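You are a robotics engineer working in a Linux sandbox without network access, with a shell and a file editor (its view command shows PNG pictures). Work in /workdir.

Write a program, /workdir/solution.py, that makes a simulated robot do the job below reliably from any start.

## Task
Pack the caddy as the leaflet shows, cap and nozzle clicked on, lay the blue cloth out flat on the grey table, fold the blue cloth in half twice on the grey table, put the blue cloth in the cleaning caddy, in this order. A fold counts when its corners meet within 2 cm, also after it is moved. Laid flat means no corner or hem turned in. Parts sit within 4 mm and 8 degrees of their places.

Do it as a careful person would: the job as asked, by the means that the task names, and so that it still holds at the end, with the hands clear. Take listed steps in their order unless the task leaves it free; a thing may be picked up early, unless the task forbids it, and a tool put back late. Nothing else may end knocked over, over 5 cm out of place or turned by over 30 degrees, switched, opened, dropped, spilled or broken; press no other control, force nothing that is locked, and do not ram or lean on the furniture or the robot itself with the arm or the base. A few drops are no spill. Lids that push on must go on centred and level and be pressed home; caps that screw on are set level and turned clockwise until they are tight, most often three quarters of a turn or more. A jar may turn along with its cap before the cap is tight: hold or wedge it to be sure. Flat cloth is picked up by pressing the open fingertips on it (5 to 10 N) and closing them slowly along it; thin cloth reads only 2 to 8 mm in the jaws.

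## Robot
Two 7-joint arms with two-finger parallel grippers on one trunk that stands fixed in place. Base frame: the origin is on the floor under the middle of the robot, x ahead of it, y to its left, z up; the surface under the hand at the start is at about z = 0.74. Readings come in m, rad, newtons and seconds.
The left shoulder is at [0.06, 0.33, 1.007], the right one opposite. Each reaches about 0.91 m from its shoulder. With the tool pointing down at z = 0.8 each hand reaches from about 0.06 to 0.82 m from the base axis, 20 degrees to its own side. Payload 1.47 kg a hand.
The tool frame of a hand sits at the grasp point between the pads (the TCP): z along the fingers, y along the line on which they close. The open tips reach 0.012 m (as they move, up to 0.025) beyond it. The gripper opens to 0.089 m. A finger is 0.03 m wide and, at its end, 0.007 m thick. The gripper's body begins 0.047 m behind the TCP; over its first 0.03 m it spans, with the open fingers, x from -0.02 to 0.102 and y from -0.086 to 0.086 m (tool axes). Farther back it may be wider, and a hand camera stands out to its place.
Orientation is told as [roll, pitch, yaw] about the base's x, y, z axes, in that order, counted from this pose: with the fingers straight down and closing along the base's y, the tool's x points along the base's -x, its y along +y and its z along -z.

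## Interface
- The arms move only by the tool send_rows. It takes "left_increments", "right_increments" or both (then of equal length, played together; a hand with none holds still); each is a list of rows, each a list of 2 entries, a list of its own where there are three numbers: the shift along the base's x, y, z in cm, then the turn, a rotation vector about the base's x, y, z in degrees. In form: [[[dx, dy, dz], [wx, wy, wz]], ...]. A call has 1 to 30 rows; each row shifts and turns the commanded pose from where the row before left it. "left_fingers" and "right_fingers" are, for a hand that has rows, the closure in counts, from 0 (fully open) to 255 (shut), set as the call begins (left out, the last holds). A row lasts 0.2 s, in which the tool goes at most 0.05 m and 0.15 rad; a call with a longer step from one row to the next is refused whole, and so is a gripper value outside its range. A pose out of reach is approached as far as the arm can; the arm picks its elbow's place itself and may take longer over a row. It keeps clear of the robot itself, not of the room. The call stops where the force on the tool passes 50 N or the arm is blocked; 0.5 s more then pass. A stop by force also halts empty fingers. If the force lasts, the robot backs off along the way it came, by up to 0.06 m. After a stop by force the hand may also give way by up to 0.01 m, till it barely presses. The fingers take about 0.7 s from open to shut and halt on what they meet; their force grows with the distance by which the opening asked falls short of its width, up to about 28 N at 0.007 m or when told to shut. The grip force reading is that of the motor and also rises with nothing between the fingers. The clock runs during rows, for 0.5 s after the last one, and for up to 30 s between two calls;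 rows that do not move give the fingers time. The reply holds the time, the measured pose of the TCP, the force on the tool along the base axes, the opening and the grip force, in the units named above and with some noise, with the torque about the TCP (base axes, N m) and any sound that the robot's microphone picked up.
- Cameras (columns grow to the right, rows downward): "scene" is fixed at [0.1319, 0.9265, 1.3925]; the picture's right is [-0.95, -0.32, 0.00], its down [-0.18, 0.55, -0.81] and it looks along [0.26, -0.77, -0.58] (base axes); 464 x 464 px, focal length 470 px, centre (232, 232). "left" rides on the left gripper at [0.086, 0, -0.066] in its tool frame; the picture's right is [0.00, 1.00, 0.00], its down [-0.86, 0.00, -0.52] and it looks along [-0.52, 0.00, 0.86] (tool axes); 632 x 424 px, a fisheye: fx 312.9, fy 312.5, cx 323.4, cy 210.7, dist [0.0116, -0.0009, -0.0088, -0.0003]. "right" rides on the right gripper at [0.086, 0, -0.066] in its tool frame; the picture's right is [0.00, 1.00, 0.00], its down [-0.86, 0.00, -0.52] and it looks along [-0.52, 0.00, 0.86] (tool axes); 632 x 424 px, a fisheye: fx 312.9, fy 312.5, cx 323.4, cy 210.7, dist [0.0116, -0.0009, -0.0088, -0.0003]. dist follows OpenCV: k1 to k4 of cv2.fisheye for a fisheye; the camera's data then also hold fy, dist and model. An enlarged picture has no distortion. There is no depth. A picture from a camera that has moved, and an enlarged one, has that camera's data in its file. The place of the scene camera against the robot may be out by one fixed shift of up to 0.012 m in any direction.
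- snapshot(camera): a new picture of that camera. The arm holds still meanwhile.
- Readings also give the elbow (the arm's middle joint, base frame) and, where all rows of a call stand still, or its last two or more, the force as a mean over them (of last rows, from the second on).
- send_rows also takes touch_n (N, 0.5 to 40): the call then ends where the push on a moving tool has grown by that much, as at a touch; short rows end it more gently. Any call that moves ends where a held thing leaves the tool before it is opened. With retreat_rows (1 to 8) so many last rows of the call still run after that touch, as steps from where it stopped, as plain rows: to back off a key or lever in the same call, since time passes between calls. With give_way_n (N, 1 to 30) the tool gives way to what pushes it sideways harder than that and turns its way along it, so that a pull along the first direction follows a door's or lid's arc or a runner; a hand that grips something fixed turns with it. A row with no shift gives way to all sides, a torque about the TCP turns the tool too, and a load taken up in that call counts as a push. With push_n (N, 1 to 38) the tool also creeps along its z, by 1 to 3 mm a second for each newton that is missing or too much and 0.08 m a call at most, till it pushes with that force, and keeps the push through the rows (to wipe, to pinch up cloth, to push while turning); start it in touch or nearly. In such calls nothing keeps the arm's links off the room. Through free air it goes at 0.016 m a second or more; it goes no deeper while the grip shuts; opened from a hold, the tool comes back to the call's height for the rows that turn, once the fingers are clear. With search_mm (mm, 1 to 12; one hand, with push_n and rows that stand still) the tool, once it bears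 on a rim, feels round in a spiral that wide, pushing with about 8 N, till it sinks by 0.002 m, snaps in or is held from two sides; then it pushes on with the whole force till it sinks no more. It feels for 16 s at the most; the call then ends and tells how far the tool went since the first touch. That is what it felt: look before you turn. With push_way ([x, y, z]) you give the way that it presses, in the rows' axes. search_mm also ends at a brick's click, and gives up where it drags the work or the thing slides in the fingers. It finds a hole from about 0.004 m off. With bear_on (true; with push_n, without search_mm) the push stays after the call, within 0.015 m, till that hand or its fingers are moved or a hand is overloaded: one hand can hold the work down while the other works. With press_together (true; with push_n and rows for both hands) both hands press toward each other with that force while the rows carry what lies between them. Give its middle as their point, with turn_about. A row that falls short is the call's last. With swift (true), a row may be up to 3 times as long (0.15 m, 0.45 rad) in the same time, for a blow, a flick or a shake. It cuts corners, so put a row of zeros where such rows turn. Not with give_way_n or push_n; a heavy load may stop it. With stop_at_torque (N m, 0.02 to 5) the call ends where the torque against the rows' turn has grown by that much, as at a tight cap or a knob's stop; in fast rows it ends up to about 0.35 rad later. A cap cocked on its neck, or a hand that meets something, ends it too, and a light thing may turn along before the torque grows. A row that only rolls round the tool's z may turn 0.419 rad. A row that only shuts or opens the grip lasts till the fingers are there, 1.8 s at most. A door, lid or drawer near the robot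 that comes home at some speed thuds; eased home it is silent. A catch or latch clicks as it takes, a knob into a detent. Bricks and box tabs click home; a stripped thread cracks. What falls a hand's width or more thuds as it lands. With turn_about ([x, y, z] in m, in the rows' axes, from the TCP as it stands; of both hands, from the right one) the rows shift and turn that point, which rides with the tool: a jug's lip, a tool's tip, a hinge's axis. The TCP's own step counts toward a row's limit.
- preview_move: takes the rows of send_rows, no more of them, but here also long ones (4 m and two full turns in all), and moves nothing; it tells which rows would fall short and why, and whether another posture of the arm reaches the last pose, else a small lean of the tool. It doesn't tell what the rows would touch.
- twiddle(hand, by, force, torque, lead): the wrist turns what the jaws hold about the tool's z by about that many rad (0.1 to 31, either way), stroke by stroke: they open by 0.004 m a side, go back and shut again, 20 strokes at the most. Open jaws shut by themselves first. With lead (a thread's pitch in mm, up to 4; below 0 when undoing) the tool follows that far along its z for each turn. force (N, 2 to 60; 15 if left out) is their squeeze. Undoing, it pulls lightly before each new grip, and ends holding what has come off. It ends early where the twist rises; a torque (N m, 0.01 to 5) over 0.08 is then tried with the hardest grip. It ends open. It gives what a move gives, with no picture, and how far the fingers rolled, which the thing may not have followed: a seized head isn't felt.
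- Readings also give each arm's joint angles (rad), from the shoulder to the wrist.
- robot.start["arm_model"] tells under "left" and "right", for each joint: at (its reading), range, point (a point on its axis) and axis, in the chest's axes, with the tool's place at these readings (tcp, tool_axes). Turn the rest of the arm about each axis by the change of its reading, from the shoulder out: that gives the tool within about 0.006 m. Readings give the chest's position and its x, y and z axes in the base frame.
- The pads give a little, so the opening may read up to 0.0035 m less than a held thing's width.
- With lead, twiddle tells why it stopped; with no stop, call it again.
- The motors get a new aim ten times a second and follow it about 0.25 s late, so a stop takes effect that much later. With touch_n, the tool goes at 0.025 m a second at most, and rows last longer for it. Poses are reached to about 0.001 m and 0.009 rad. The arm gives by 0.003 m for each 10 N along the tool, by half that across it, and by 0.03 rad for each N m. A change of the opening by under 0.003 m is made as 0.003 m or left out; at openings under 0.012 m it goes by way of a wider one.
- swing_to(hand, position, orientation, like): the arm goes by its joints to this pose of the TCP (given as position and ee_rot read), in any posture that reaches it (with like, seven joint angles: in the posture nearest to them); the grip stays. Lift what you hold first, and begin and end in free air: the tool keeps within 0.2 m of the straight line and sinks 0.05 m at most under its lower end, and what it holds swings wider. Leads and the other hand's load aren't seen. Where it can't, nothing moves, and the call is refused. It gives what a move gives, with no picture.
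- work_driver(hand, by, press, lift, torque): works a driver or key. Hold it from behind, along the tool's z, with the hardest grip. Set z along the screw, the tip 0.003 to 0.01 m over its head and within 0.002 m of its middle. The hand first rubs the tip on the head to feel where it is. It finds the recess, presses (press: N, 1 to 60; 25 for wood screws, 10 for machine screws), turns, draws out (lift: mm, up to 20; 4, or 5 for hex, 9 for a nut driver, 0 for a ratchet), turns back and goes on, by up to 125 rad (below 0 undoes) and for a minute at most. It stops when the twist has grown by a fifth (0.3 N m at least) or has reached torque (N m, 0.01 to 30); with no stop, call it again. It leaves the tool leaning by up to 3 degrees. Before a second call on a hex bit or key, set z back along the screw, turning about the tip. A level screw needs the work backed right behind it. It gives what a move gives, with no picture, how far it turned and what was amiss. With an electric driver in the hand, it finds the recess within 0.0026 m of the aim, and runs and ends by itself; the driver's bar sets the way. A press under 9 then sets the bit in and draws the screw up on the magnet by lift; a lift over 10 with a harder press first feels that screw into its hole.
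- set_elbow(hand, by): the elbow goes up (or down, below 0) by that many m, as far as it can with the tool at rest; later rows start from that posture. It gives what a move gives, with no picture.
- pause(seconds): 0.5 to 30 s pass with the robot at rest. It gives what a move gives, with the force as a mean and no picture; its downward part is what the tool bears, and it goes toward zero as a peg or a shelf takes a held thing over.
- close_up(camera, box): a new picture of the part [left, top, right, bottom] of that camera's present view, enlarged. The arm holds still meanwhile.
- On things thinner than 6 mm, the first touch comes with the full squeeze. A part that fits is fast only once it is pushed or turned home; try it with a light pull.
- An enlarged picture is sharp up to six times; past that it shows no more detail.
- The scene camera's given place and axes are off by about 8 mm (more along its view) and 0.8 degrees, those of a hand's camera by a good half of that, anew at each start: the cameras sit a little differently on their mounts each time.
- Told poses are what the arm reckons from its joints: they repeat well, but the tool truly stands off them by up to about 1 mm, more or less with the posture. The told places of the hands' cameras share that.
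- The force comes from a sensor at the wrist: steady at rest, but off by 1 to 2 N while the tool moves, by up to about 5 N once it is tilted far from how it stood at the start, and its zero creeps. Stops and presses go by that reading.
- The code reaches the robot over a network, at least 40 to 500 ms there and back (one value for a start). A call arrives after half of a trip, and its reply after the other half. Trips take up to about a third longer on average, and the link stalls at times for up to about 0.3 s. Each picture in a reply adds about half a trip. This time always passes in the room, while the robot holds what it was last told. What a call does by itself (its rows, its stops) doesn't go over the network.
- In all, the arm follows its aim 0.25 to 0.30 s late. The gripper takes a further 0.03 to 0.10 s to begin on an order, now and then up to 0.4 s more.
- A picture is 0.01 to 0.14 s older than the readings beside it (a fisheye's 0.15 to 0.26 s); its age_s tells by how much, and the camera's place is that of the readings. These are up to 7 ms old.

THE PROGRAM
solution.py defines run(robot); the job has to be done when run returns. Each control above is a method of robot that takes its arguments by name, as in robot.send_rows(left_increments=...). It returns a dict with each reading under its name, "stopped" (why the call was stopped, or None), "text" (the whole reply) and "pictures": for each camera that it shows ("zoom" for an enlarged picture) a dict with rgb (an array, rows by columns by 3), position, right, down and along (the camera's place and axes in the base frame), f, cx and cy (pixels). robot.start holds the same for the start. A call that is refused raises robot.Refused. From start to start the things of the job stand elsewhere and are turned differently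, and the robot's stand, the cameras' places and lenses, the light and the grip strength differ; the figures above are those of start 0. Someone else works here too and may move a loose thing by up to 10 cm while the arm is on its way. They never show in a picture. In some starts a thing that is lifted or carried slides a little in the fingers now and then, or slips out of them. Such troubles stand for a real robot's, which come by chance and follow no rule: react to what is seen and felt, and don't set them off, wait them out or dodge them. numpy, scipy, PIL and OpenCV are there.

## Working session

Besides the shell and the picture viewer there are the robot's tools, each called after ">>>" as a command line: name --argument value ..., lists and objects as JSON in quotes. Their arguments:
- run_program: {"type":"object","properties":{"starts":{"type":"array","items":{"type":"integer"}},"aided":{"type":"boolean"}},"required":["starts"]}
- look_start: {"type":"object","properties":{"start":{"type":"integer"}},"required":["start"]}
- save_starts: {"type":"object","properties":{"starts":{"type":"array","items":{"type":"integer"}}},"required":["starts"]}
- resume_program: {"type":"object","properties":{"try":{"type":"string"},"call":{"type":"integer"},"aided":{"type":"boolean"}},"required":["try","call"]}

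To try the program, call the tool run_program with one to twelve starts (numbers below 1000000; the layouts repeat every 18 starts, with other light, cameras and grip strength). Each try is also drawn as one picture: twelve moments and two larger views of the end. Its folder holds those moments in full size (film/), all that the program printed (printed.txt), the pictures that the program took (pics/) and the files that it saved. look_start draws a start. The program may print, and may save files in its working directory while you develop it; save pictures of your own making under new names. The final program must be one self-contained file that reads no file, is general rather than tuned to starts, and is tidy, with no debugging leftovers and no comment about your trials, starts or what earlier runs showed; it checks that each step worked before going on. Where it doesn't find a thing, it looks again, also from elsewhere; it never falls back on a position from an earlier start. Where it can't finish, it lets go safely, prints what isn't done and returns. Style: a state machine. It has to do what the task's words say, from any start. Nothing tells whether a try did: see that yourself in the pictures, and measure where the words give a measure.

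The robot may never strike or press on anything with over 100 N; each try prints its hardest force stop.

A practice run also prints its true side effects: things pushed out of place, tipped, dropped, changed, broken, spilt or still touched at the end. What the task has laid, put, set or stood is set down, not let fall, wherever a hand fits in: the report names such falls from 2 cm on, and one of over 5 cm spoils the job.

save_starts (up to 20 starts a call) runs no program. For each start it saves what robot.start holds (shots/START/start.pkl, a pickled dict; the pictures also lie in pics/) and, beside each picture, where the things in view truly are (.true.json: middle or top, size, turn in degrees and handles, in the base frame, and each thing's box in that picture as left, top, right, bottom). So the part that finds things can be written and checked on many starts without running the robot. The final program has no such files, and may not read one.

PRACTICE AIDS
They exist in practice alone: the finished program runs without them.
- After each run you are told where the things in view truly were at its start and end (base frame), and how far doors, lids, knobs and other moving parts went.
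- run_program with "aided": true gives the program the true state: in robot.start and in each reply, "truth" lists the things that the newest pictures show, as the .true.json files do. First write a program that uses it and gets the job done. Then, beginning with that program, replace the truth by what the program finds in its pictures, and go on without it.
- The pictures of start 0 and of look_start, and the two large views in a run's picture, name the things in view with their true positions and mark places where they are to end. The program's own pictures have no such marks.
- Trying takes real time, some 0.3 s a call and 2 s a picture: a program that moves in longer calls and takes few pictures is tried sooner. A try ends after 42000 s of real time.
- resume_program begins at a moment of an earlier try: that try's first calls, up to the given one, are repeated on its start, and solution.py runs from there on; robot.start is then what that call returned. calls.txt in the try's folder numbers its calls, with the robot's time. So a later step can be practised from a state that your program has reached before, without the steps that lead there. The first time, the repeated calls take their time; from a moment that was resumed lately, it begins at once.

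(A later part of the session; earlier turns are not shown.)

```bash
cd /workdir; cat src/a_base.py src/d_room.py
```

```text
from collections import Counter
from dataclasses import dataclass, replace
from functools import cached_property
from itertools import product

import cv2
import numpy as np
from scipy.ndimage import gaussian_filter1d, maximum_filter1d
from scipy.spatial.transform import Rotation

HANDS = ("left", "right")
SIDE = {"left": 1, "right": -1}
UP = np.array([0.0, 0.0, 1.0])
TOOL_DOWN = np.diag([-1.0, 1.0, -1.0])
FULL_GAP = 0.0887
TABLE, BOARD_TOP, CADDY_TOP, HOLE_FLOOR = 0.74, 0.758, 0.769, 0.745
NEAR_EDGE, FAR_EDGE = 0.2, 0.78


# ---------------------------------------------------------------- geometry

def unit(v):
    v = np.asarray(v, float)
    return v / np.maximum(np.linalg.norm(v, axis=-1, keepdims=True), 1e-12)


def turn(rotvec):
    return cv2.Rodrigues(np.asarray(rotvec, float))[0]


def rotvec(matrix):
    return Rotation.from_matrix(matrix).as_rotvec()


def angle(a, b):
    return float(np.arccos(np.clip(unit(a) @ unit(b), -1.0, 1.0)))


def heading(azimuth):
    return np.array([np.cos(azimuth), np.sin(azimuth), 0.0])


def azimuth_of(v):
    return float(np.arctan2(v[1], v[0]))


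def at_height(point, z):
    return np.array([point[0], point[1], z])


def tool_axes(camera_side, lean=0.0):
    """Fingers down with the camera towards that azimuth; a positive lean lifts the camera."""
    x = heading(camera_side)
    return np.column_stack([x, np.cross(-UP, x), -UP]) @ turn([0.0, lean, 0.0])


def tip_length(gap):
    """How far the fingertips reach beyond the TCP at that opening."""
    return float(np.sqrt(0.055 ** 2 - (gap / 2 - 0.008) ** 2) - 0.0289)


def other(hand):
    return "left" if hand == "right" else "right"


# ---------------------------------------------------------------- the arms

class Arm:
    """Kinematics of one arm, from the model that the robot hands out; it works on many poses at once."""

    def __init__(self, start, hand):
        model = start["arm_model"][hand]
        chest, axes = np.array(start["chest position"]), np.array(start["chest axes"])
        self.zero = np.array(model["at"])
        self.points = np.array(model["point"]) @ axes + chest
        self.axes = unit(np.array(model["axis"]) @ axes)
        self.skews = np.cross(np.eye(3), self.axes[:, None])
        self.tcp = np.array(model["tcp"]) @ axes + chest
        self.tool = Rotation.from_matrix((np.array(model["tool_axes"]) @ axes).T).as_matrix()
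        self.shoulder = self.points[0]
        self.low, self.high = np.array(model["range"]).T
        self.low[[3, 5]], self.high[5] = (0.7, -1.2), 2.7

    def forward(self, q):
        R, t = np.tile(np.eye(3), (len(q), 1, 1)), np.zeros((len(q), 3))
        points, axes = np.empty((2, len(q), 7, 3))
        for i, skew in enumerate(self.skews):
            points[:, i], axes[:, i] = R @ self.points[i] + t, R @ self.axes[i]
            by = (q[:, i] - self.zero[i])[:, None, None]
            R = R @ (np.eye(3) + np.sin(by) * skew + (1 - np.cos(by)) * skew @ skew)
            t = points[:, i] - R @ self.points[i]
        return R @ self.tcp + t, R @ self.tool, points, axes

    def postures(self, p, R):
        """Joint angles for poses, with the elbow up and the wrist bent down; not a number where out of reach."""
        away = p - 0.25 * R[..., 2] - self.shoulder
        q = np.tile([0.0, 0.0, 0.0, 1.9, 0.0, 1.24, 0.0], (len(p), 1))
        q[:, 0] = np.arctan2(away[:, 1], away[:, 0])
        _, tool, _, axes = self.forward(q)
        across = unit(R[..., 1] - R[:, 2:, 1] * (R[..., 2] - UP) / np.minimum(R[:, 2:, 2] - 1, -0.1))
        q[:, 6] = np.arctan2((np.cross(tool[..., 1], across) * axes[:, 6]).sum(1), (tool[..., 1] * across).sum(1))
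        todo = np.flatnonzero(np.linalg.norm(away, axis=1) < 0.73)
        solved = np.zeros(len(p), bool)
        for _ in range(20):
            if not len(todo):
                break
            tcp, tool, points, axes = self.forward(q[todo])
            error = np.c_[p[todo] - tcp, 0.25 * rotvec(R[todo] @ tool.transpose(0, 2, 1)), -0.05 * q[todo, 2]]
            J = np.dstack([np.cross(axes, tcp[:, None] - points), 0.25 * axes, 0 * axes[..., :1]])
            J[:, 2, 6] = 0.05
            step = np.linalg.solve(J @ J.transpose(0, 2, 1) + 2e-4 * np.eye(7), J @ error[..., None])[..., 0]
            q[todo] += step * np.minimum(1.0, 0.6 / (np.abs(step).max(1, keepdims=True) + 1e-9))
            q[:, :6] = np.clip(q[:, :6], self.low[:6], self.high[:6])
            solved[todo] = np.abs(error[:, :6]).max(1) < 5e-4
            todo = todo[~solved[todo]]
        q[:, 6] = (q[:, 6] + np.pi) % (2 * np.pi) - np.pi
        return np.where(solved[:, None], q, np.nan)

    def posture(self, p, R):
        return self.postures(np.array([p], float), np.array([R]))[0]

    def track(self, q, path):
        """The postures that the arm passes through on rows, where it always moves its joints as little as it can."""
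        postures = [q]
        for (p, R), share in product(path, (0.5, 1.0)):
            tcp, tool, points, axes = (a[0] for a in self.forward(postures[-1][None]))
            J = np.c_[np.cross(axes, tcp - points), axes]
            error = share * np.r_[p - tcp, rotvec(R @ tool.T)]
            postures.append(postures[-1] + J @ np.linalg.solve(J.T @ J + 1e-4 * np.eye(6), error))
        return np.array(postures)

    def elbow(self, q):
        return self.forward(q[None])[2][0, 3]

    def spine(self, q):
        """Points along the arm from the shoulder to the hand."""
        joints = self.forward(np.nan_to_num(q))[2]
        return np.concatenate([np.linspace(joints[:, a], joints[:, b], 6, axis=1) for a, b in ((0, 3), (3, 5), (5, 6))], 1)

    def slack(self, q):
        """Room left in the tightest joint, in rad; below zero where the pose can't be held."""
        return np.nan_to_num(np.minimum(q - self.low, self.high - q).min(-1), nan=-1.0)


class Body:
    """Moves the two arms and keeps the newest readings."""

    STEP, TURN = 0.048, 0.145

    def __init__(self, robot):
        self.robot = robot
        self.reading = robot.start
        self.arms = {hand: Arm(robot.start, hand) for hand in HANDS}

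    def call(self, name, **arguments):
        reply = getattr(self.robot, name)(**arguments)
        if "left_position" in reply:
            self.reading = reply
        return reply

    def pose(self, hand):
        R = Rotation.from_euler("xyz", self.reading[hand + "_ee_rot"]).as_matrix() @ TOOL_DOWN
        return np.array(self.reading[hand + "_position"]), R

    def at(self, hand):
        return np.array(self.reading[hand + "_position"])

    def joints(self, hand):
        return np.array(self.reading[hand + "_joint angles"])

    def gap(self, hand):
        return self.reading[hand + "_finger_gap"]

    def grips(self, hand):
        return self.reading[hand + "_grip_force"] > 12

    def force(self, hand):
        return np.array(self.reading[hand + "_force"])

    def follow(self, paths, gaps=None, **options):
        """Plays lists of poses, a row each; gaps sets the jaws' openings as it begins."""
        count = max(len(path) for path in paths.values())
        rows = {}
        for hand, path in paths.items():
            poses = [self.pose(hand)] + list(path) + [path[-1]] * (count - len(path))
            rows[hand] = [[(100 * (b[0] - a[0])).tolist(), np.degrees(rotvec(b[1] @ a[1].T)).tolist()]
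                          for a, b in zip(poses, poses[1:])]
        for first in range(0, count, 30):
            arguments = {hand + "_increments": rows[hand][first:first + 30] for hand in rows}
            for hand, gap in (gaps or {}).items():
                arguments[hand + "_fingers"] = int(np.clip(round(255 * (1 - gap / FULL_GAP)), 0, 255))
            reply = self.call("send_rows", **arguments, **options)
            if reply["stopped"]:
                break
        return reply

    def line(self, start, end, count):
        swing = rotvec(end[1] @ start[1].T)
        return [(start[0] + s * (end[0] - start[0]), turn(s * swing) @ start[1])
                for s in np.arange(1, count + 1) / count]

    def rows_needed(self, start, end, step):
        return max(1, int(np.ceil(max(np.linalg.norm(end[0] - start[0]) / step,
                                      np.linalg.norm(rotvec(end[1] @ start[1].T)) / self.TURN))))

    def through(self, routes, step=STEP):
        """Rows along straight legs through the given poses, the hands keeping pace leg by leg."""
        paths = {hand: [] for hand in routes}
        last = {hand: self.pose(hand) for hand in routes}
        for leg in range(max(len(route) for route in routes.values())):
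            ends = {hand: route[min(leg, len(route) - 1)] for hand, route in routes.items()}
            ends = {hand: (np.asarray(p, float), last[hand][1] if R is None else R) for hand, (p, R) in ends.items()}
            count = max(self.rows_needed(last[hand], ends[hand], step) for hand in routes)
            for hand in routes:
                paths[hand] += self.line(last[hand], ends[hand], count)
            last = ends
        return paths

    def rows_along(self, hand, poses, step=STEP):
        """Rows at an even pace along a chain of poses, keeping its sharp corners."""
        poses = [self.pose(hand)] + poses
        path, kept = [], poses[0]
        for pose, after in zip(poses[1:], poses[2:] + [None]):
            straight = after is not None and angle(pose[0] - kept[0], after[0] - pose[0]) < 0.5
            if not (straight and self.rows_needed(kept, after, step) == 1) and not np.allclose(pose[0], kept[0], atol=1e-6):
                path, kept = path + self.line(kept, pose, self.rows_needed(kept, pose, step)), pose
        return path

    def move(self, hand, p, R=None, gap=None, step=STEP, **options):
        return self.follow(self.through({hand: [(p, R)]}, step), None if gap is None else {hand: gap}, **options)

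    def still(self, hands, rows, gaps=None, **options):
        return self.follow({hand: [self.pose(hand)] * rows for hand in hands}, gaps, **options)

    def way_round(self, hand, p, R, pieces=10):
        """Poses on the way to a pose that keep the joints off their stops."""
        arm, now = self.arms[hand], self.joints(hand)
        goal = arm.posture(p, R)
        if np.isnan(goal[0]):
            return self.line(self.pose(hand), (p, R), pieces)
        shares = np.arange(pieces + 1)[:, None] / pieces
        places, turns, _, _ = arm.forward(now + shares * (goal - now))
        places[:, 2] = self.at(hand)[2] + shares[:, 0] * (p[2] - self.at(hand)[2])
        return list(zip(places[1:-1], turns[1:-1])) + [(p, R)]

    def keeps_posture(self, hand, path):
        """Whether those rows leave the elbow up and the joints off their stops."""
        arm = self.arms[hand]
        passed, usual = arm.track(self.joints(hand), path), arm.posture(*path[-1])
        return np.isnan(usual[0]) or (np.abs(passed[4:, [0, 6]]).max(initial=0) < arm.high[0] - 0.02
                                      and arm.slack(passed[-1]) > min(0.15, arm.slack(usual) - 0.08)
                                      and arm.elbow(passed[-1])[2] > arm.elbow(usual)[2] - 0.1)

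    def swing(self, hand, p, R):
        """Goes by the joints into the usual posture for a pose, and tells whether the robot would."""
        like, orientation = self.arms[hand].posture(p, R), Rotation.from_matrix(R @ TOOL_DOWN).as_euler("xyz")
        try:
            return not np.isnan(like[0]) and not self.call("swing_to", hand=hand, position=np.asarray(p).tolist(),
                                                           orientation=orientation.tolist(), like=like.tolist())["stopped"]
        except self.robot.Refused:
            return False

    def is_at(self, hand, p, R, within=0.003):
        now, turned = self.pose(hand)
        return np.linalg.norm(now - p) < within and np.linalg.norm(rotvec(R @ turned.T)) < 12 * within


# ---------------------------------------------------------------- what stands in the way

CELL = 0.0025
GRID = np.dstack([*np.meshgrid(np.arange(440) * CELL - 0.1, np.arange(760) * CELL - 1.0), np.full((760, 440), TABLE)])


def to_cells(points):
    return (np.asarray(points)[..., :2] - GRID[0, 0, :2]) / CELL


def look_up(image, points):
    cells = np.clip(np.rint(to_cells(points)), 0, np.array(image.shape[::-1]) - 1).astype(int)
    return image[cells[..., 1], cells[..., 0]]


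def paint(image, points, value):
    cv2.fillConvexPoly(image, cv2.convexHull(np.int32(16 * to_cells(points).reshape(-1, 2))), float(value), shift=4)
    return image


def widened(image, margin):
    width = 2 * round(margin / CELL) + 1
    shape = cv2.MORPH_ELLIPSE if width < 20 else cv2.MORPH_RECT
    return cv2.dilate(image, cv2.getStructuringElement(shape, (width, width)) if width > 3 else np.ones((3, 3)))


class Room:
    """What stands on the table, as far as it has been seen, and how high it reaches."""

    def __init__(self, shoulders):
        self.slabs, self.parts, self.packed = {}, {}, set()
        self.cloth, self.cloth_top = np.zeros(GRID.shape[:2], bool), TABLE + 0.075
        x, y = GRID[..., 0], GRID[..., 1]
        basket, desk = 0.1 * ((x > 0.69) & (y < -0.2)), 0.2 * ((x > 0.6) & (y < -0.7))
        robot = 0.33 * ((x < 0.03) & (np.abs(y) < 0.4))
        self.fixed = np.float32(TABLE + np.max([basket, desk, robot], axis=0))
        for shoulder in shoulders:
            paint(self.fixed, shoulder + 0.07 * SPOKES, 0.92)

    def lay(self, laid):
        """Notes a slab's new place; the packed parts go along with the caddy."""
        old = self.slabs.get(laid.slab)
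        for part in self.packed if laid.slab is CADDY else ():
            placed = self.parts[part]
            shift = laid.place(old.own(placed.centre)) - placed.centre
            self.parts[part] = placed.moved(shift * [1, 1, 0], turn((laid.yaw - old.yaw) * UP))
        self.slabs[laid.slab] = laid

    def doubt(self, placed):
        """How much it counts against a sighting that it is far from where the part was last seen, or from the board."""
        known = self.parts.get(placed.part, self.slabs.get(BOARD))
        return 0.0 if known is None else 0.6 * min(np.linalg.norm((placed.centre - known.centre)[:2]), 0.4) ** 1.5

    def floors(self):
        """The height of the table and of the wooden things on it."""
        image = np.full(GRID.shape[:2], TABLE, np.float32)
        for slab, laid in self.slabs.items():
            paint(image, laid.place(slab.outline), slab.top)
            for hollow in slab.pockets + [[x, y, 0] + radius * SPOKES for x, y, radius in slab.holes]:
                paint(image, laid.place(hollow), HOLE_FLOOR)
        return image

    def supports(self, point, radius):
        """The heights that a part near that point may rest at."""
        around = point + radius * np.linspace(0, 1, 7)[:, None, None] * SPOKES
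        heights = {round(float(height), 3) for height in np.unique(look_up(self.floors(), around))}
        return sorted(heights | (set(np.arange(TABLE + 0.01, self.cloth_top, 0.02)) if self.on_cloth(point) else set()))

    def on_cloth(self, point):
        return look_up(self.cloth, point + 0.03 * SPOKES).mean() > 0.45

    def bears(self, placed, within):
        """Whether there is something at the right height under the part's weight."""
        foot = placed.centre[2] - placed.part.rise(placed.axis)
        weight = placed.at(placed.part.length * (0.35 if placed.part is NOZZLE else 0.5))
        if placed.part is BRUSH and placed.axis[2] > 0.9 and abs(foot - HOLE_FLOOR) > 0.003:
            return False
        return self.on_cloth(weight) or bool((np.abs(np.array(self.supports(weight, within)) - foot) < 0.003).any())

    def heights(self, but=(), leaflet_from=0.74, with_cloth=True):
        leaflet = TABLE + np.clip(1.4 * (GRID[..., 0] - leaflet_from), 0, 0.3) * (GRID[..., 1] < 0.27)
        inward = CELL * cv2.distanceTransform(np.uint8(self.cloth), cv2.DIST_L2, 5)
        cloth = np.minimum(TABLE + 0.004 * self.cloth + 1.5 * inward, self.cloth_top if with_cloth else TABLE)
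        image = np.float32(np.max([self.floors(), self.fixed, leaflet, cloth], axis=0))
        for slab, laid in self.slabs.items():
            if slab.pegs:
                paint(image, min(laid.place(slab.pegs), key=lambda peg: peg[0]) + 0.004 * SPOKES, slab.top + 0.009)
        for rings in (placed.rings() for part, placed in self.parts.items() if part not in but):
            for pair in zip(rings, rings[1:]):
                image = np.maximum(image, paint(np.zeros_like(image), np.array(pair), np.max(pair, axis=(0, 1))[2]))
        return image

    def hides(self, view, but=None):
        """Where the packed parts stand in a picture."""
        covers = [self.parts[part].cover(view) for part in self.packed if part is not but]
        width = 2 * round(0.002 / view.grain(view.on_level(view.size / 2, TABLE))) + 1
        return cv2.dilate(np.uint8(np.any(covers + [0 * view.fingers], axis=0)), np.ones((width, width))) > 0

    def see_cloth(self, view):
        level = GRID + 0.015 * UP
        shown = view.sample(view.fingers, level) < 0.5
        blue = np.uint8(view.sample(view.coloured("blue") & view.on_table, level) > 0.5)
        self.cloth[shown] = cv2.morphologyEx(blue, cv2.MORPH_OPEN, np.ones((3, 3)))[shown] > 0


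def box_points(xs, ys, zs, spacing):
    return np.array(list(product(*(np.linspace(a, b, int(abs(b - a) / spacing) + 2) for a, b in (xs, ys, zs)))))


def hand_shape(narrow, wide):
    """Points on the fingers and on the rest of the hand, in the tool frame, over a range of openings."""
    tip, inner, outer = tip_length(narrow), narrow / 2, wide / 2
    fingers = box_points((-0.015, 0.015), (inner, outer + 0.0075), (tip - 0.04, tip), 0.009)
    rest = np.r_[box_points((-0.02, 0.02), (outer, outer + 0.042), (-0.075, tip - 0.046), 0.02),
                 box_points((-0.02, 0.102), (0.0, 0.025), (-0.09, -0.047), 0.024),
                 box_points((-0.038, 0.038), (0.0, 0.05), (-0.15, -0.08), 0.026),
                 box_points((-0.042, 0.042), (0.0, 0.04), (-0.29, -0.17), 0.03)]
    return tuple(np.r_[points, points * [1, -1, 1]] for points in (fingers, rest))


class Obstacles:
    """Heights round the table, widened by several margins, and how far a hand keeps above them."""

    def __init__(self, heights):
        self.maps = {margin: widened(heights, margin) for margin in (0.0025, 0.008, 0.02, 0.045)}

    def above(self, points, margin):
        return (points[..., 2] - look_up(self.maps[margin], points)).min(-1)

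    def clearance(self, p, R, points, margin):
        """For each pose, the least height over the obstacles of points that ride with the tool."""
        return self.above(p[:, None] + points @ R.transpose(0, 2, 1), margin)

    def arm_clearance(self, arm, q):
        """The least height over the obstacles of the forearm and of the wrist with its motors."""
        _, _, joints, axes = arm.forward(np.nan_to_num(q))
        wrist, across = joints[:, 5], 0.08 * axes[:, 5]
        ends = (joints[:, 3], wrist), (joints[:, 6] - 0.06 * axes[:, 6], wrist), (wrist - across, wrist + across)
        return self.above(np.concatenate([np.linspace(*pair, 4, axis=1) for pair in ends], axis=1), 0.045) - 0.055
```

```bash
cd /workdir; for f in exp/c1.py exp/full.py exp/rs.py exp/f1.py exp/f1a.py src/dev.py src/dev2.py t/ed.py lc.sh lg.sh; do echo "=== $f"; cat $f; done
```

```text
=== exp/c1.py
def ti(v): return np.round(1000*np.asarray(v)).astype(int)
def CT():
    t=truth('blue cloth'); return (np.array(t['own_corners']),t) if t else (None,None)
def cloth_line():
    C,t=CT()
    if C is None: return ''
    d=lambda i,j:np.linalg.norm(C[i]-C[j]); sp=max(d(i,j) for i in range(4) for j in range(4))
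    s='open %.2f top %d '%(t['lies_open'],1000*(t['top_z']-.74))
    if sp<.1: m=at_height(C.mean(0),C[:,2].min()); return s+'SPREAD xy %d 3d %d %s at %s'%(1000*max(np.linalg.norm((p-q)[:2]) for p in C for q in C),1000*sp,ti(C-m).tolist(),ti(m))
    for a,b,c,e in((0,3,1,2),(0,1,3,2)):
        if d(a,b)+d(c,e)<.15: return s+'MISS %d %d %s %s'%(1000*d(a,b),1000*d(c,e),ti(C[b]-C[a]),ti(C[e]-C[c]))
    return s+'C %s'%ti(C-[0,0,.74]).tolist()
def cerr(c):
    C,t=CT()
    if c is None: return 'None'
    if C is None: return '?'
    e=np.linalg.norm((C-c.point)[:,:2],axis=1); return ('C%d%s'%(e.argmin(),ti(c.point-C[e.argmin()])[:2]) if e.min()<.025 else '--')+' s%.2f'%c.score
def _quad(s,q,*a): say('      quad',None if q is None else 'len %s dents %s tips %s %s'%(ti(q.lengths),ti(q.dents),ti(np.linalg.norm(q.tips-q.points,axis=1)),[cerr(Corner(p,0,0))[:-6] for p in q.points]),'#%d'%_N[0])
wrap(Folder,'look_at_folded',_quad)
wrap(Folder,'holds_cloth',lambda s,r,hs:say('      holds',[(h[0],round(1000*s.body.gap(h),1),round(float(s.body.at(h)[2]),4)) for h in hs]))
wrap(ClothPlanner,'strip_place',lambda s,r,*a:say('      strip',r.middle-.087*r.out,'turn %d'%np.degrees(azimuth_of(-r.out))))
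wrap(ClothPlanner,'stowing',lambda s,r,*a:say('      stow way %d own %s cam %d ease %.2f'%(np.degrees(azimuth_of(r[1])),np.sign(s.room.slabs[CADDY].own(s.room.slabs[CADDY].centre+r[1]))[:2],np.degrees(azimuth_of(r[0][0][1][:,0])),s.ease([{'right':r[0]}],.04)[0])))
CLOTHLIM=[4,260]
def drive2(job,state,stop=None):
    try:
        while state and state.__name__!=stop:
            b=job.body; n=state.__name__
            if n=='after_packing': job.t0=b.reading['time_s']
            if hasattr(job,'t0'):
                say('#%d t=%.0f real=%.0f %s'%(_N[0],b.reading['time_s'],time.time()-_T0,n.upper()),'gaps %.1f %.1f apart %d'%(1000*b.gap('left'),1000*b.gap('right'),1000*np.linalg.norm(b.at('left')-b.at('right'))),cloth_line())
                if b.reading['time_s']-job.t0>CLOTHLIM[1] or job.attempts['find two corners of the cloth']>CLOTHLIM[0]: raise GiveUp('dev limit')
            else:
                h=job.trip.hand if job.trip else 'left'
                say('#%d t=%.1f real=%.0f %s %s | %s %s gap %.1f'%(_N[0],b.reading['time_s'],time.time()-_T0,n.upper(),getattr(job.part,'name',''),h[0],b.at(h),1000*b.gap(h)))
                if b.reading['time_s']>LIMIT[0] or sum(job.attempts.values())>LIMIT[1] or any(v>LIMIT[2] for k,v in job.attempts.items() if k.startswith('find')):
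                    say('GIVEUP dev limit',dict(job.attempts)); print('RIGID LIMIT',job.part.name)
                    if job.held is not None: raise GiveUp('holding')
                    state=job.after_packing; continue
            try: state=state()
            except GiveUp as e:
                if hasattr(job,'t0'): raise
                say('GIVEUP',e); print('GIVEUP',e); state=job.after_packing
    except GiveUp as e: say('GIVEUP',e); print('GIVEUP',e)
    finally: pickle.dump(_VIEWS,open('views.pkl','wb'))
    print(len(job.room.packed),'packed',job.steps_done,'done t=%.0f'%job.body.reading['time_s'],cloth_line()[:60])
class ClothOnly(Folder):
    def next_part(self): return self.after_packing
wrap(Outline,'square_corner',lambda s,r,*a:say('      square',cerr(r),'#%d'%_N[0]))
def rep(j,tag): say('      REP',tag,'gap %.1f z %.3f'%(1000*j.body.gap('right'),j.body.at('right')[2]),cloth_line())
wrap(Folder,'see_pinch',lambda s,r,h,*a:say('      pinch',h,cerr(r),'#%d'%_N[0]))
def _ch(s,r,pl,o):
    al=sorted([*s.whole_hems(o),*s.part_hems(o)],key=lambda h:-h[0])
    say('      choose',r.__name__,[(h[0],cerr(p),'' if p.at_corner else 'P') for h,p in s.pinches.items()],*(['out %d'%np.degrees(azimuth_of(s.hem.out)),ti(s.hem.middle)[:2]] if s.hem else []),'#%d'%_N[0],'top',*['%.2f/%d %s %s;'%(m,w,cerr(p['left'])[:2],cerr(p['right'])[:2]) for m,w,p,_ in al[:3]])
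wrap(Folder,'choose_hem',_ch)
wrap(Folder,'see_overhang',lambda s,r,e:say('      overhang',None if r is None else ti(r)[:2],'expected',ti(e)[:2],'tip',ti(s.body.at('right')-under_edge(.194,0,.7205)[0]),'C',ti(CT()[0]).tolist() if CT()[0] is not None else '','#%d'%_N[0]))
=== exp/full.py
class Patter(Folder):
    def push_to_edge(self):
        if START%2==0 and not self.attempts['pat']:
            self.attempts['pat']+=1; c=self.open_corner(); f=np.cross(self.open_side,UP); R=tool_axes(azimuth_of(self.open_side))
            p=at_height(c.point-.009*f-.017*self.open_side,TABLE+tip_length(0)+.007); self.travel({'left':overhead(.42,.3)})
            self.hover({'right':(p,R)},0); self.go({'right':[(p+.03*UP,R),(p,R),(p,R),(p,R)]},.015); rep(self,'patting'); self.shift(['right'],[.03*UP,.1*UP],.02); rep(self,'patted'); return self.check_second_fold
        return Folder.push_to_edge(self)
CLOTHLIM[:]=[4,300]
def experiment(robot):
    j=Patter(robot); drive2(j,j.look_round)
=== exp/rs.py
def restore(robot,run,cls):
    d='/workdir/runs/%s/'%run; V=pickle.load(open(d+'views.pkl','rb')); calls=pickle.load(open(d+'calls.pkl','rb'))
    if 'arm_model' not in robot.start: robot.start['arm_model']=pickle.load(open('/workdir/shots/0/start.pkl','rb'))['arm_model']
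    robot.start.setdefault('pictures',{})['scene']=robot.snapshot(camera='scene')['pictures']['scene']
    j=cls(robot); _LAST[0]=robot.start
    for n,h,tool,gap,m,g,T in V: j.cameras.mounts[h],j.cameras.greys[h]=m,g
    for h in HANDS: j.cameras.lenses[h]=View(j.cameras.picture(h),j.body.pose(h),j.cameras.mounts[h],j.cameras.greys[h])
    for c in calls:
        for slab,name in((CADDY,'cleaning caddy'),(BOARD,'parts board')):
            t=truth(name,c[3]) if c[3].get('truth') else None
            if t and slab not in j.room.slabs: j.room.lay(Laid(slab,at_height(t['centre'],slab.top),np.radians(t['yaw'])))
    j.cloth_centre=at_height(truth('blue cloth')['centre'],TABLE); j.room.cloth_top=TABLE+.03; j.t0=j.body.reading['time_s']
    return j
def pack_virtual(j):
    for q in PARTS: j.room.parts[q]=seat_of(q,j.room); j.room.packed.add(q)
=== exp/f1.py
def fold1_test(robot,run,along=.018,outside=.005,gap=.04,pat=0):
    j=restore(robot,run,Folder); j.attempts['lay the cloth flat']=2
    def pose(self,g=.04,o=.005):
        p=self.point+along*self.along-(g/2-outside)*self.out
        return at_height(p,LOW),tool_axes(azimuth_of(self.along))
    Pinch.pose=pose
    sp=ClothPlanner.strip_place
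    ClothPlanner.strip_place=lambda s,near:sp(s,near-[0,.16,0])
    C=CT()[0]; C=C[np.argsort(np.arctan2(*(C-C.mean(0)).T[[1,0]]))]; C[:,2]=CLOTH_LEVEL; j.quad=Quad(C,C,np.zeros(4))
    ph=Folder.pinch_hem
    def pinch_hem(s,p):
        if pat:
            c=s.quad.corner(np.array([-1,1,0])); R=tool_axes(-np.pi/2); q=at_height(c.point-.012*c.outward,LOW)
            s.hover({'left':(q,R)},0); s.go({'left':[(q+.02*UP,R),(q,R)]},.02); s.go({'left':[(q,R)]*4},push_n=pat); s.shift(['left'],[.05*UP]); rep(s,'patted')
        r=ph(s,p); s.cameras.look('left',s.body.at('left')-.02*UP,.04); rep(s,'pinched'); return r
    Folder.pinch_hem=pinch_hem
    drive2(j,j.first_fold,'check_first_fold'); j.look_at_folded(.22); print(cloth_line()); pickle.dump(_VIEWS,open('views.pkl','wb'))
=== exp/f1a.py
def experiment(robot): fold1_test(robot,'034_start3',pat=6)
=== src/dev.py

# ---- dev helpers
import time, pickle, traceback
np.set_printoptions(precision=4,suppress=True,linewidth=220)
_LOG=open('log.txt','w'); _T0=time.time(); _N=[0]; _CALLS=[]; _LAST=[None]
def say(*a):
    print(*a,file=_LOG); _LOG.flush()
_call=Body.call
def _logged(self,name,**k):
    r=_call(self,name,**k); _N[0]+=1; _LAST[0]=r
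    _CALLS.append((_N[0],name,k,{a:b for a,b in r.items() if a not in('pictures',)},None))
    if r.get('stopped'): say('   #%d %s STOP %s'%(_N[0],name,r['stopped'][:110]))
    extra=[l for l in r['text'].split('\n') if not l.startswith(('left_','right_','chest','time_s','left joints','right joints','taken')) and 'of its own' not in l and 'stops so far' not in l and l[:40]!=(r.get('stopped') or '')[:40] and l.strip()]
    if extra: say('   #%d %s TEXT %s'%(_N[0],name,' | '.join(extra)[:300]))
    return r
Body.call=_logged
def show(b,tag,hands=HANDS):
    r=b.reading
    say('#%d t=%.1f real=%.0f %s'%(_N[0],r['time_s'],time.time()-_T0,tag),*['| %s %s F%s gap %.4f gf %.0f'%(h[0],r[h+'_position'],r[h+'_force'],r[h+'_finger_gap'],r[h+'_grip_force']) for h in hands])
def truth(name,r=None):
    for t in (r or _LAST[0]).get('truth',[]):
        if t['name']==name and 'centre' in t: return t
def zoom(b,cam,point,half):
    v=View(b.robot.start['pictures'][cam]); u=v.pixels(point)
    if cam!='scene':
        p0,R0=np.array(b.robot.start[cam+'_position']),Rotation.from_euler('xyz',b.robot.start[cam+'_ee_rot']).as_matrix()@TOOL_DOWN
        p,R=b.pose(cam); u=v.pixels(p0+R0@R.T@(np.asarray(point)-p))
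    H,W=v.rgb.shape[:2]; u=np.clip(u,half,[W-half,H-half])
    return b.call('close_up',camera=cam,box=[int(u[0]-half),int(u[1]-half),int(u[0]+half),int(u[1]+half)])
def dump(): pickle.dump(_CALLS,open('calls.pkl','wb'))
import os
START=int(os.getcwd().split('start')[-1].split('_')[0])
def layout(robot):
    c=truth('blue cloth',robot.start)['centre']
    C=[[0.446,-0.007],[0.441,0.025],[0.444,-0.023],[0.359,-0.024],[0.41,0.029],[0.45,0.09],[0.413,-0.066],[0.484,-0.026],[0.444,-0.012],[0.418,0.067],[0.441,0.042],[0.369,-0.01],[0.493,-0.031],[0.392,-0.056],[0.391,0.142],[0.462,0.008],[0.454,-0.088],[0.444,-0.077]]
    return int(np.argmin(np.linalg.norm(np.array(C)-c[:2],axis=1)))
def run(robot):
    try: experiment(robot)
    except Exception: say(traceback.format_exc()); print(traceback.format_exc()[-300:])
    dump()
=== src/dev2.py

# ---- dev wrappers
TN={SPRAY:'screen spray',BLOWER:'air blower',CAP:'spray cap',NOZZLE:'blower nozzle',BRUSH:'keyboard brush'}
def mm(v): return np.round(1000*np.asarray(v),1)
def err(p):
    t=truth(TN[p.part]) if p is not None else None
    if p is None: return 'None'
    return '%s s%.2f %s t%.1f'%(p.part.name,p.score,p.centre,np.degrees(p.tilt))+(' ERR%s T%d'%(mm(p.centre-t['centre']),t['tilt']) if t else '')
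_VIEWS=[]
def wrap(cls,name,after):
    f=getattr(cls,name)
    def g(self,*a,**k):
        r=f(self,*a,**k); after(self,r,*a,**k); return r
    g.__name__=name; setattr(cls,name,g)
def hold(h): return 'az%d ln%d c%.2f o%d'%(np.degrees(azimuth_of(np.cross(UP,h.R[:,1])))%360,np.degrees(np.arctan2(h.R[2,0],-h.R[2,2])),h.cost,1000*h.opening)
def trip(t): return 'NO PLAN' if t is None else '%s g%d/%d %.2f: %s > %s'%(t.hand,np.degrees(t.grip.slant),1000*t.grip.height,t.cost,hold(t.pick),hold(t.place))+(' FINAL' if t.final else ' @%.2f,%.2f'%tuple(t.target.centre[:2]))
wrap(Packer,'plan',lambda s,r:say('      plan',trip(r)))
wrap(Packer,'see_part',lambda s,r,*a:say('      see',err(r)))
_sh=Packer.see_held
def _see_held(s,v):
    n=s.in_hand(); r=_sh(s,v); say('      held nominal',err(n),'| fit',err(r),'d_tool',mm((r.centre-n.centre)@v.tool[1]),'dang %.1f'%np.degrees(angle(r.axis,n.axis))); return r
Packer.see_held=_see_held
wrap(Packer,'press',lambda s,r,h,f,*a,**k:say('      press',f,k,'z %.4f'%s.body.at(h)[2],'F',s.body.force(h),'gap %.1f'%(1000*s.body.gap(h)),s.clicked,(truth(TN[s.part]) or {}).get('centre')))
wrap(Worker,'change_posture',lambda s,r,h,*a:say('      change_posture',h,s.body.at(h),s.body.joints(h)))
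def _seat(s,r,v):
    t=truth('cleaning caddy'); l=s.room.slabs[CADDY]; line='      seat %s caddy s%.2f'%(r,l.score)
    if t and s.part in HOLES: line+=' hole ERR%s'%mm(l.place([*HOLES[s.part][:2],0])-Laid(CADDY,at_height(t['centre'],.769),np.radians(t['yaw'])).place([*HOLES[s.part][:2],0]))
    if s.part in BASES: line+=' base '+err(s.room.parts[BASES[s.part][0]])
    say(line)
wrap(Packer,'see_seat',_seat)
wrap(Packer,'feel_down',lambda s,r,h,*a:say('      down %.1f'%(1000*r),'F',s.body.force(h)))
wrap(Packer,'is_seated',lambda s,r,p:say('      seated',r,err(p),'off',mm(p.centre-seat_of(p.part,s.room).centre)) if np.linalg.norm(p.centre-seat_of(p.part,s.room).centre)<.05 else None)
wrap(Worker,'see_slab',lambda s,r,slab,v:say('      slab',slab.colour,r,*([s.room.slabs[slab].centre,round(np.degrees(s.room.slabs[slab].yaw)),'%.2f'%s.room.slabs[slab].score] if r else [])))
wrap(Worker,'see_parts',lambda s,r,v:say('      parts',' | '.join(err(p) for k,p in s.room.parts.items() if k not in s.room.packed)))
wrap(Cameras,'calibrate',lambda s,r,h:say('      calib',h,mm(s.mounts[h][:3]),np.degrees(s.mounts[h][3:]).round(2),'met %.2f'%r[1],s.greys[h]))
def _travel(s,r,goals,*a,**k):
    for h,(p,R) in goals.items():
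        if not r: say('      NOT ARRIVED',h,mm(s.body.at(h)-p),'q',s.body.joints(h),'want',s.body.arms[h].posture(p,R))
wrap(Worker,'travel',_travel)
def _look(s,v,h,*a,**k): _VIEWS.append((_N[0],h,v.tool,v.gap,s.mounts[h],s.greys[h],_LAST[0].get('truth')))
wrap(Cameras,'look',_look)
LIMIT=[480,70,4]
def drive(job,state):
    try:
        while state:
            h=job.trip.hand if getattr(job,'trip',None) else 'left'; b=job.body
            say('#%d t=%.1f real=%.0f %s %s | %s %s gap %.1f'%(_N[0],b.reading['time_s'],time.time()-_T0,state.__name__.upper(),getattr(job.part,'name',''),h[0],b.at(h),1000*b.gap(h)))
            if b.reading['time_s']>LIMIT[0] or sum(job.attempts.values())>LIMIT[1] or any(v>LIMIT[2] for k,v in job.attempts.items() if k.startswith('find')): raise GiveUp('dev limit %s'%dict(job.attempts))
            state=state()
    except GiveUp as e: say('GIVEUP',e); print('GIVEUP',e)
    finally: pickle.dump(_VIEWS,open('views.pkl','wb'))
=== t/ed.py
def sub(f,a,b,n=1):
    s=open(f).read(); assert s.count(a)>=1,(f,a); open(f,'w').write(s.replace(a,b) if n==0 else s.replace(a,b,n))
def func(f,name,new):
    """replace a def (method or function) by new text"""
    import re
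    s=open(f).read(); m=re.search(r'^( *)def %s\('%name,s,re.M); assert m,(f,name); ind=len(m.group(1)); lines=s[m.start():].split('\n'); k=1
    while k<len(lines) and (not lines[k].strip() or len(lines[k])-len(lines[k].lstrip())>ind): k+=1
    while not lines[k-1].strip(): k-=1
    open(f,'w').write(s[:m.start()]+new.strip('\n')+'\n'+'\n'.join(lines[k:]))
A,B,C,D,E,F,G,H=['/workdir/src/'+n+'.py' for n in('a_base','b_sight','c_parts','d_room','e_plan','f_cloth','g_pack','h_fold')]
=== lc.sh
#!/bin/bash
# lc.sh run [from] [lines] [cols]
sed -n "/${2:-AFTER_PACKING}/,\$p" runs/$1/log.txt | grep -v "slab\|calib\|the force on the tool changed" | head -${3:-70} | sed -E 's/ real=[0-9]+//; s/, /,/g; s/ +/ /g; s/(0\.[0-9]{3})[0-9]/\1/g' | cut -c1-${4:-170}
=== lg.sh
#!/bin/bash
# lg.sh run from_regex [count]
grep -v "parts \|slab\|calib\|the force on the tool changed" runs/$1/log.txt | sed -n "/$2/,\$p" | head -${3:-40} | sed -E 's/ real=[0-9]+//; s/ +/ /g; s/(0\.[0-9]{3})[0-9]/\1/g' | cut -c1-${4:-190}
```

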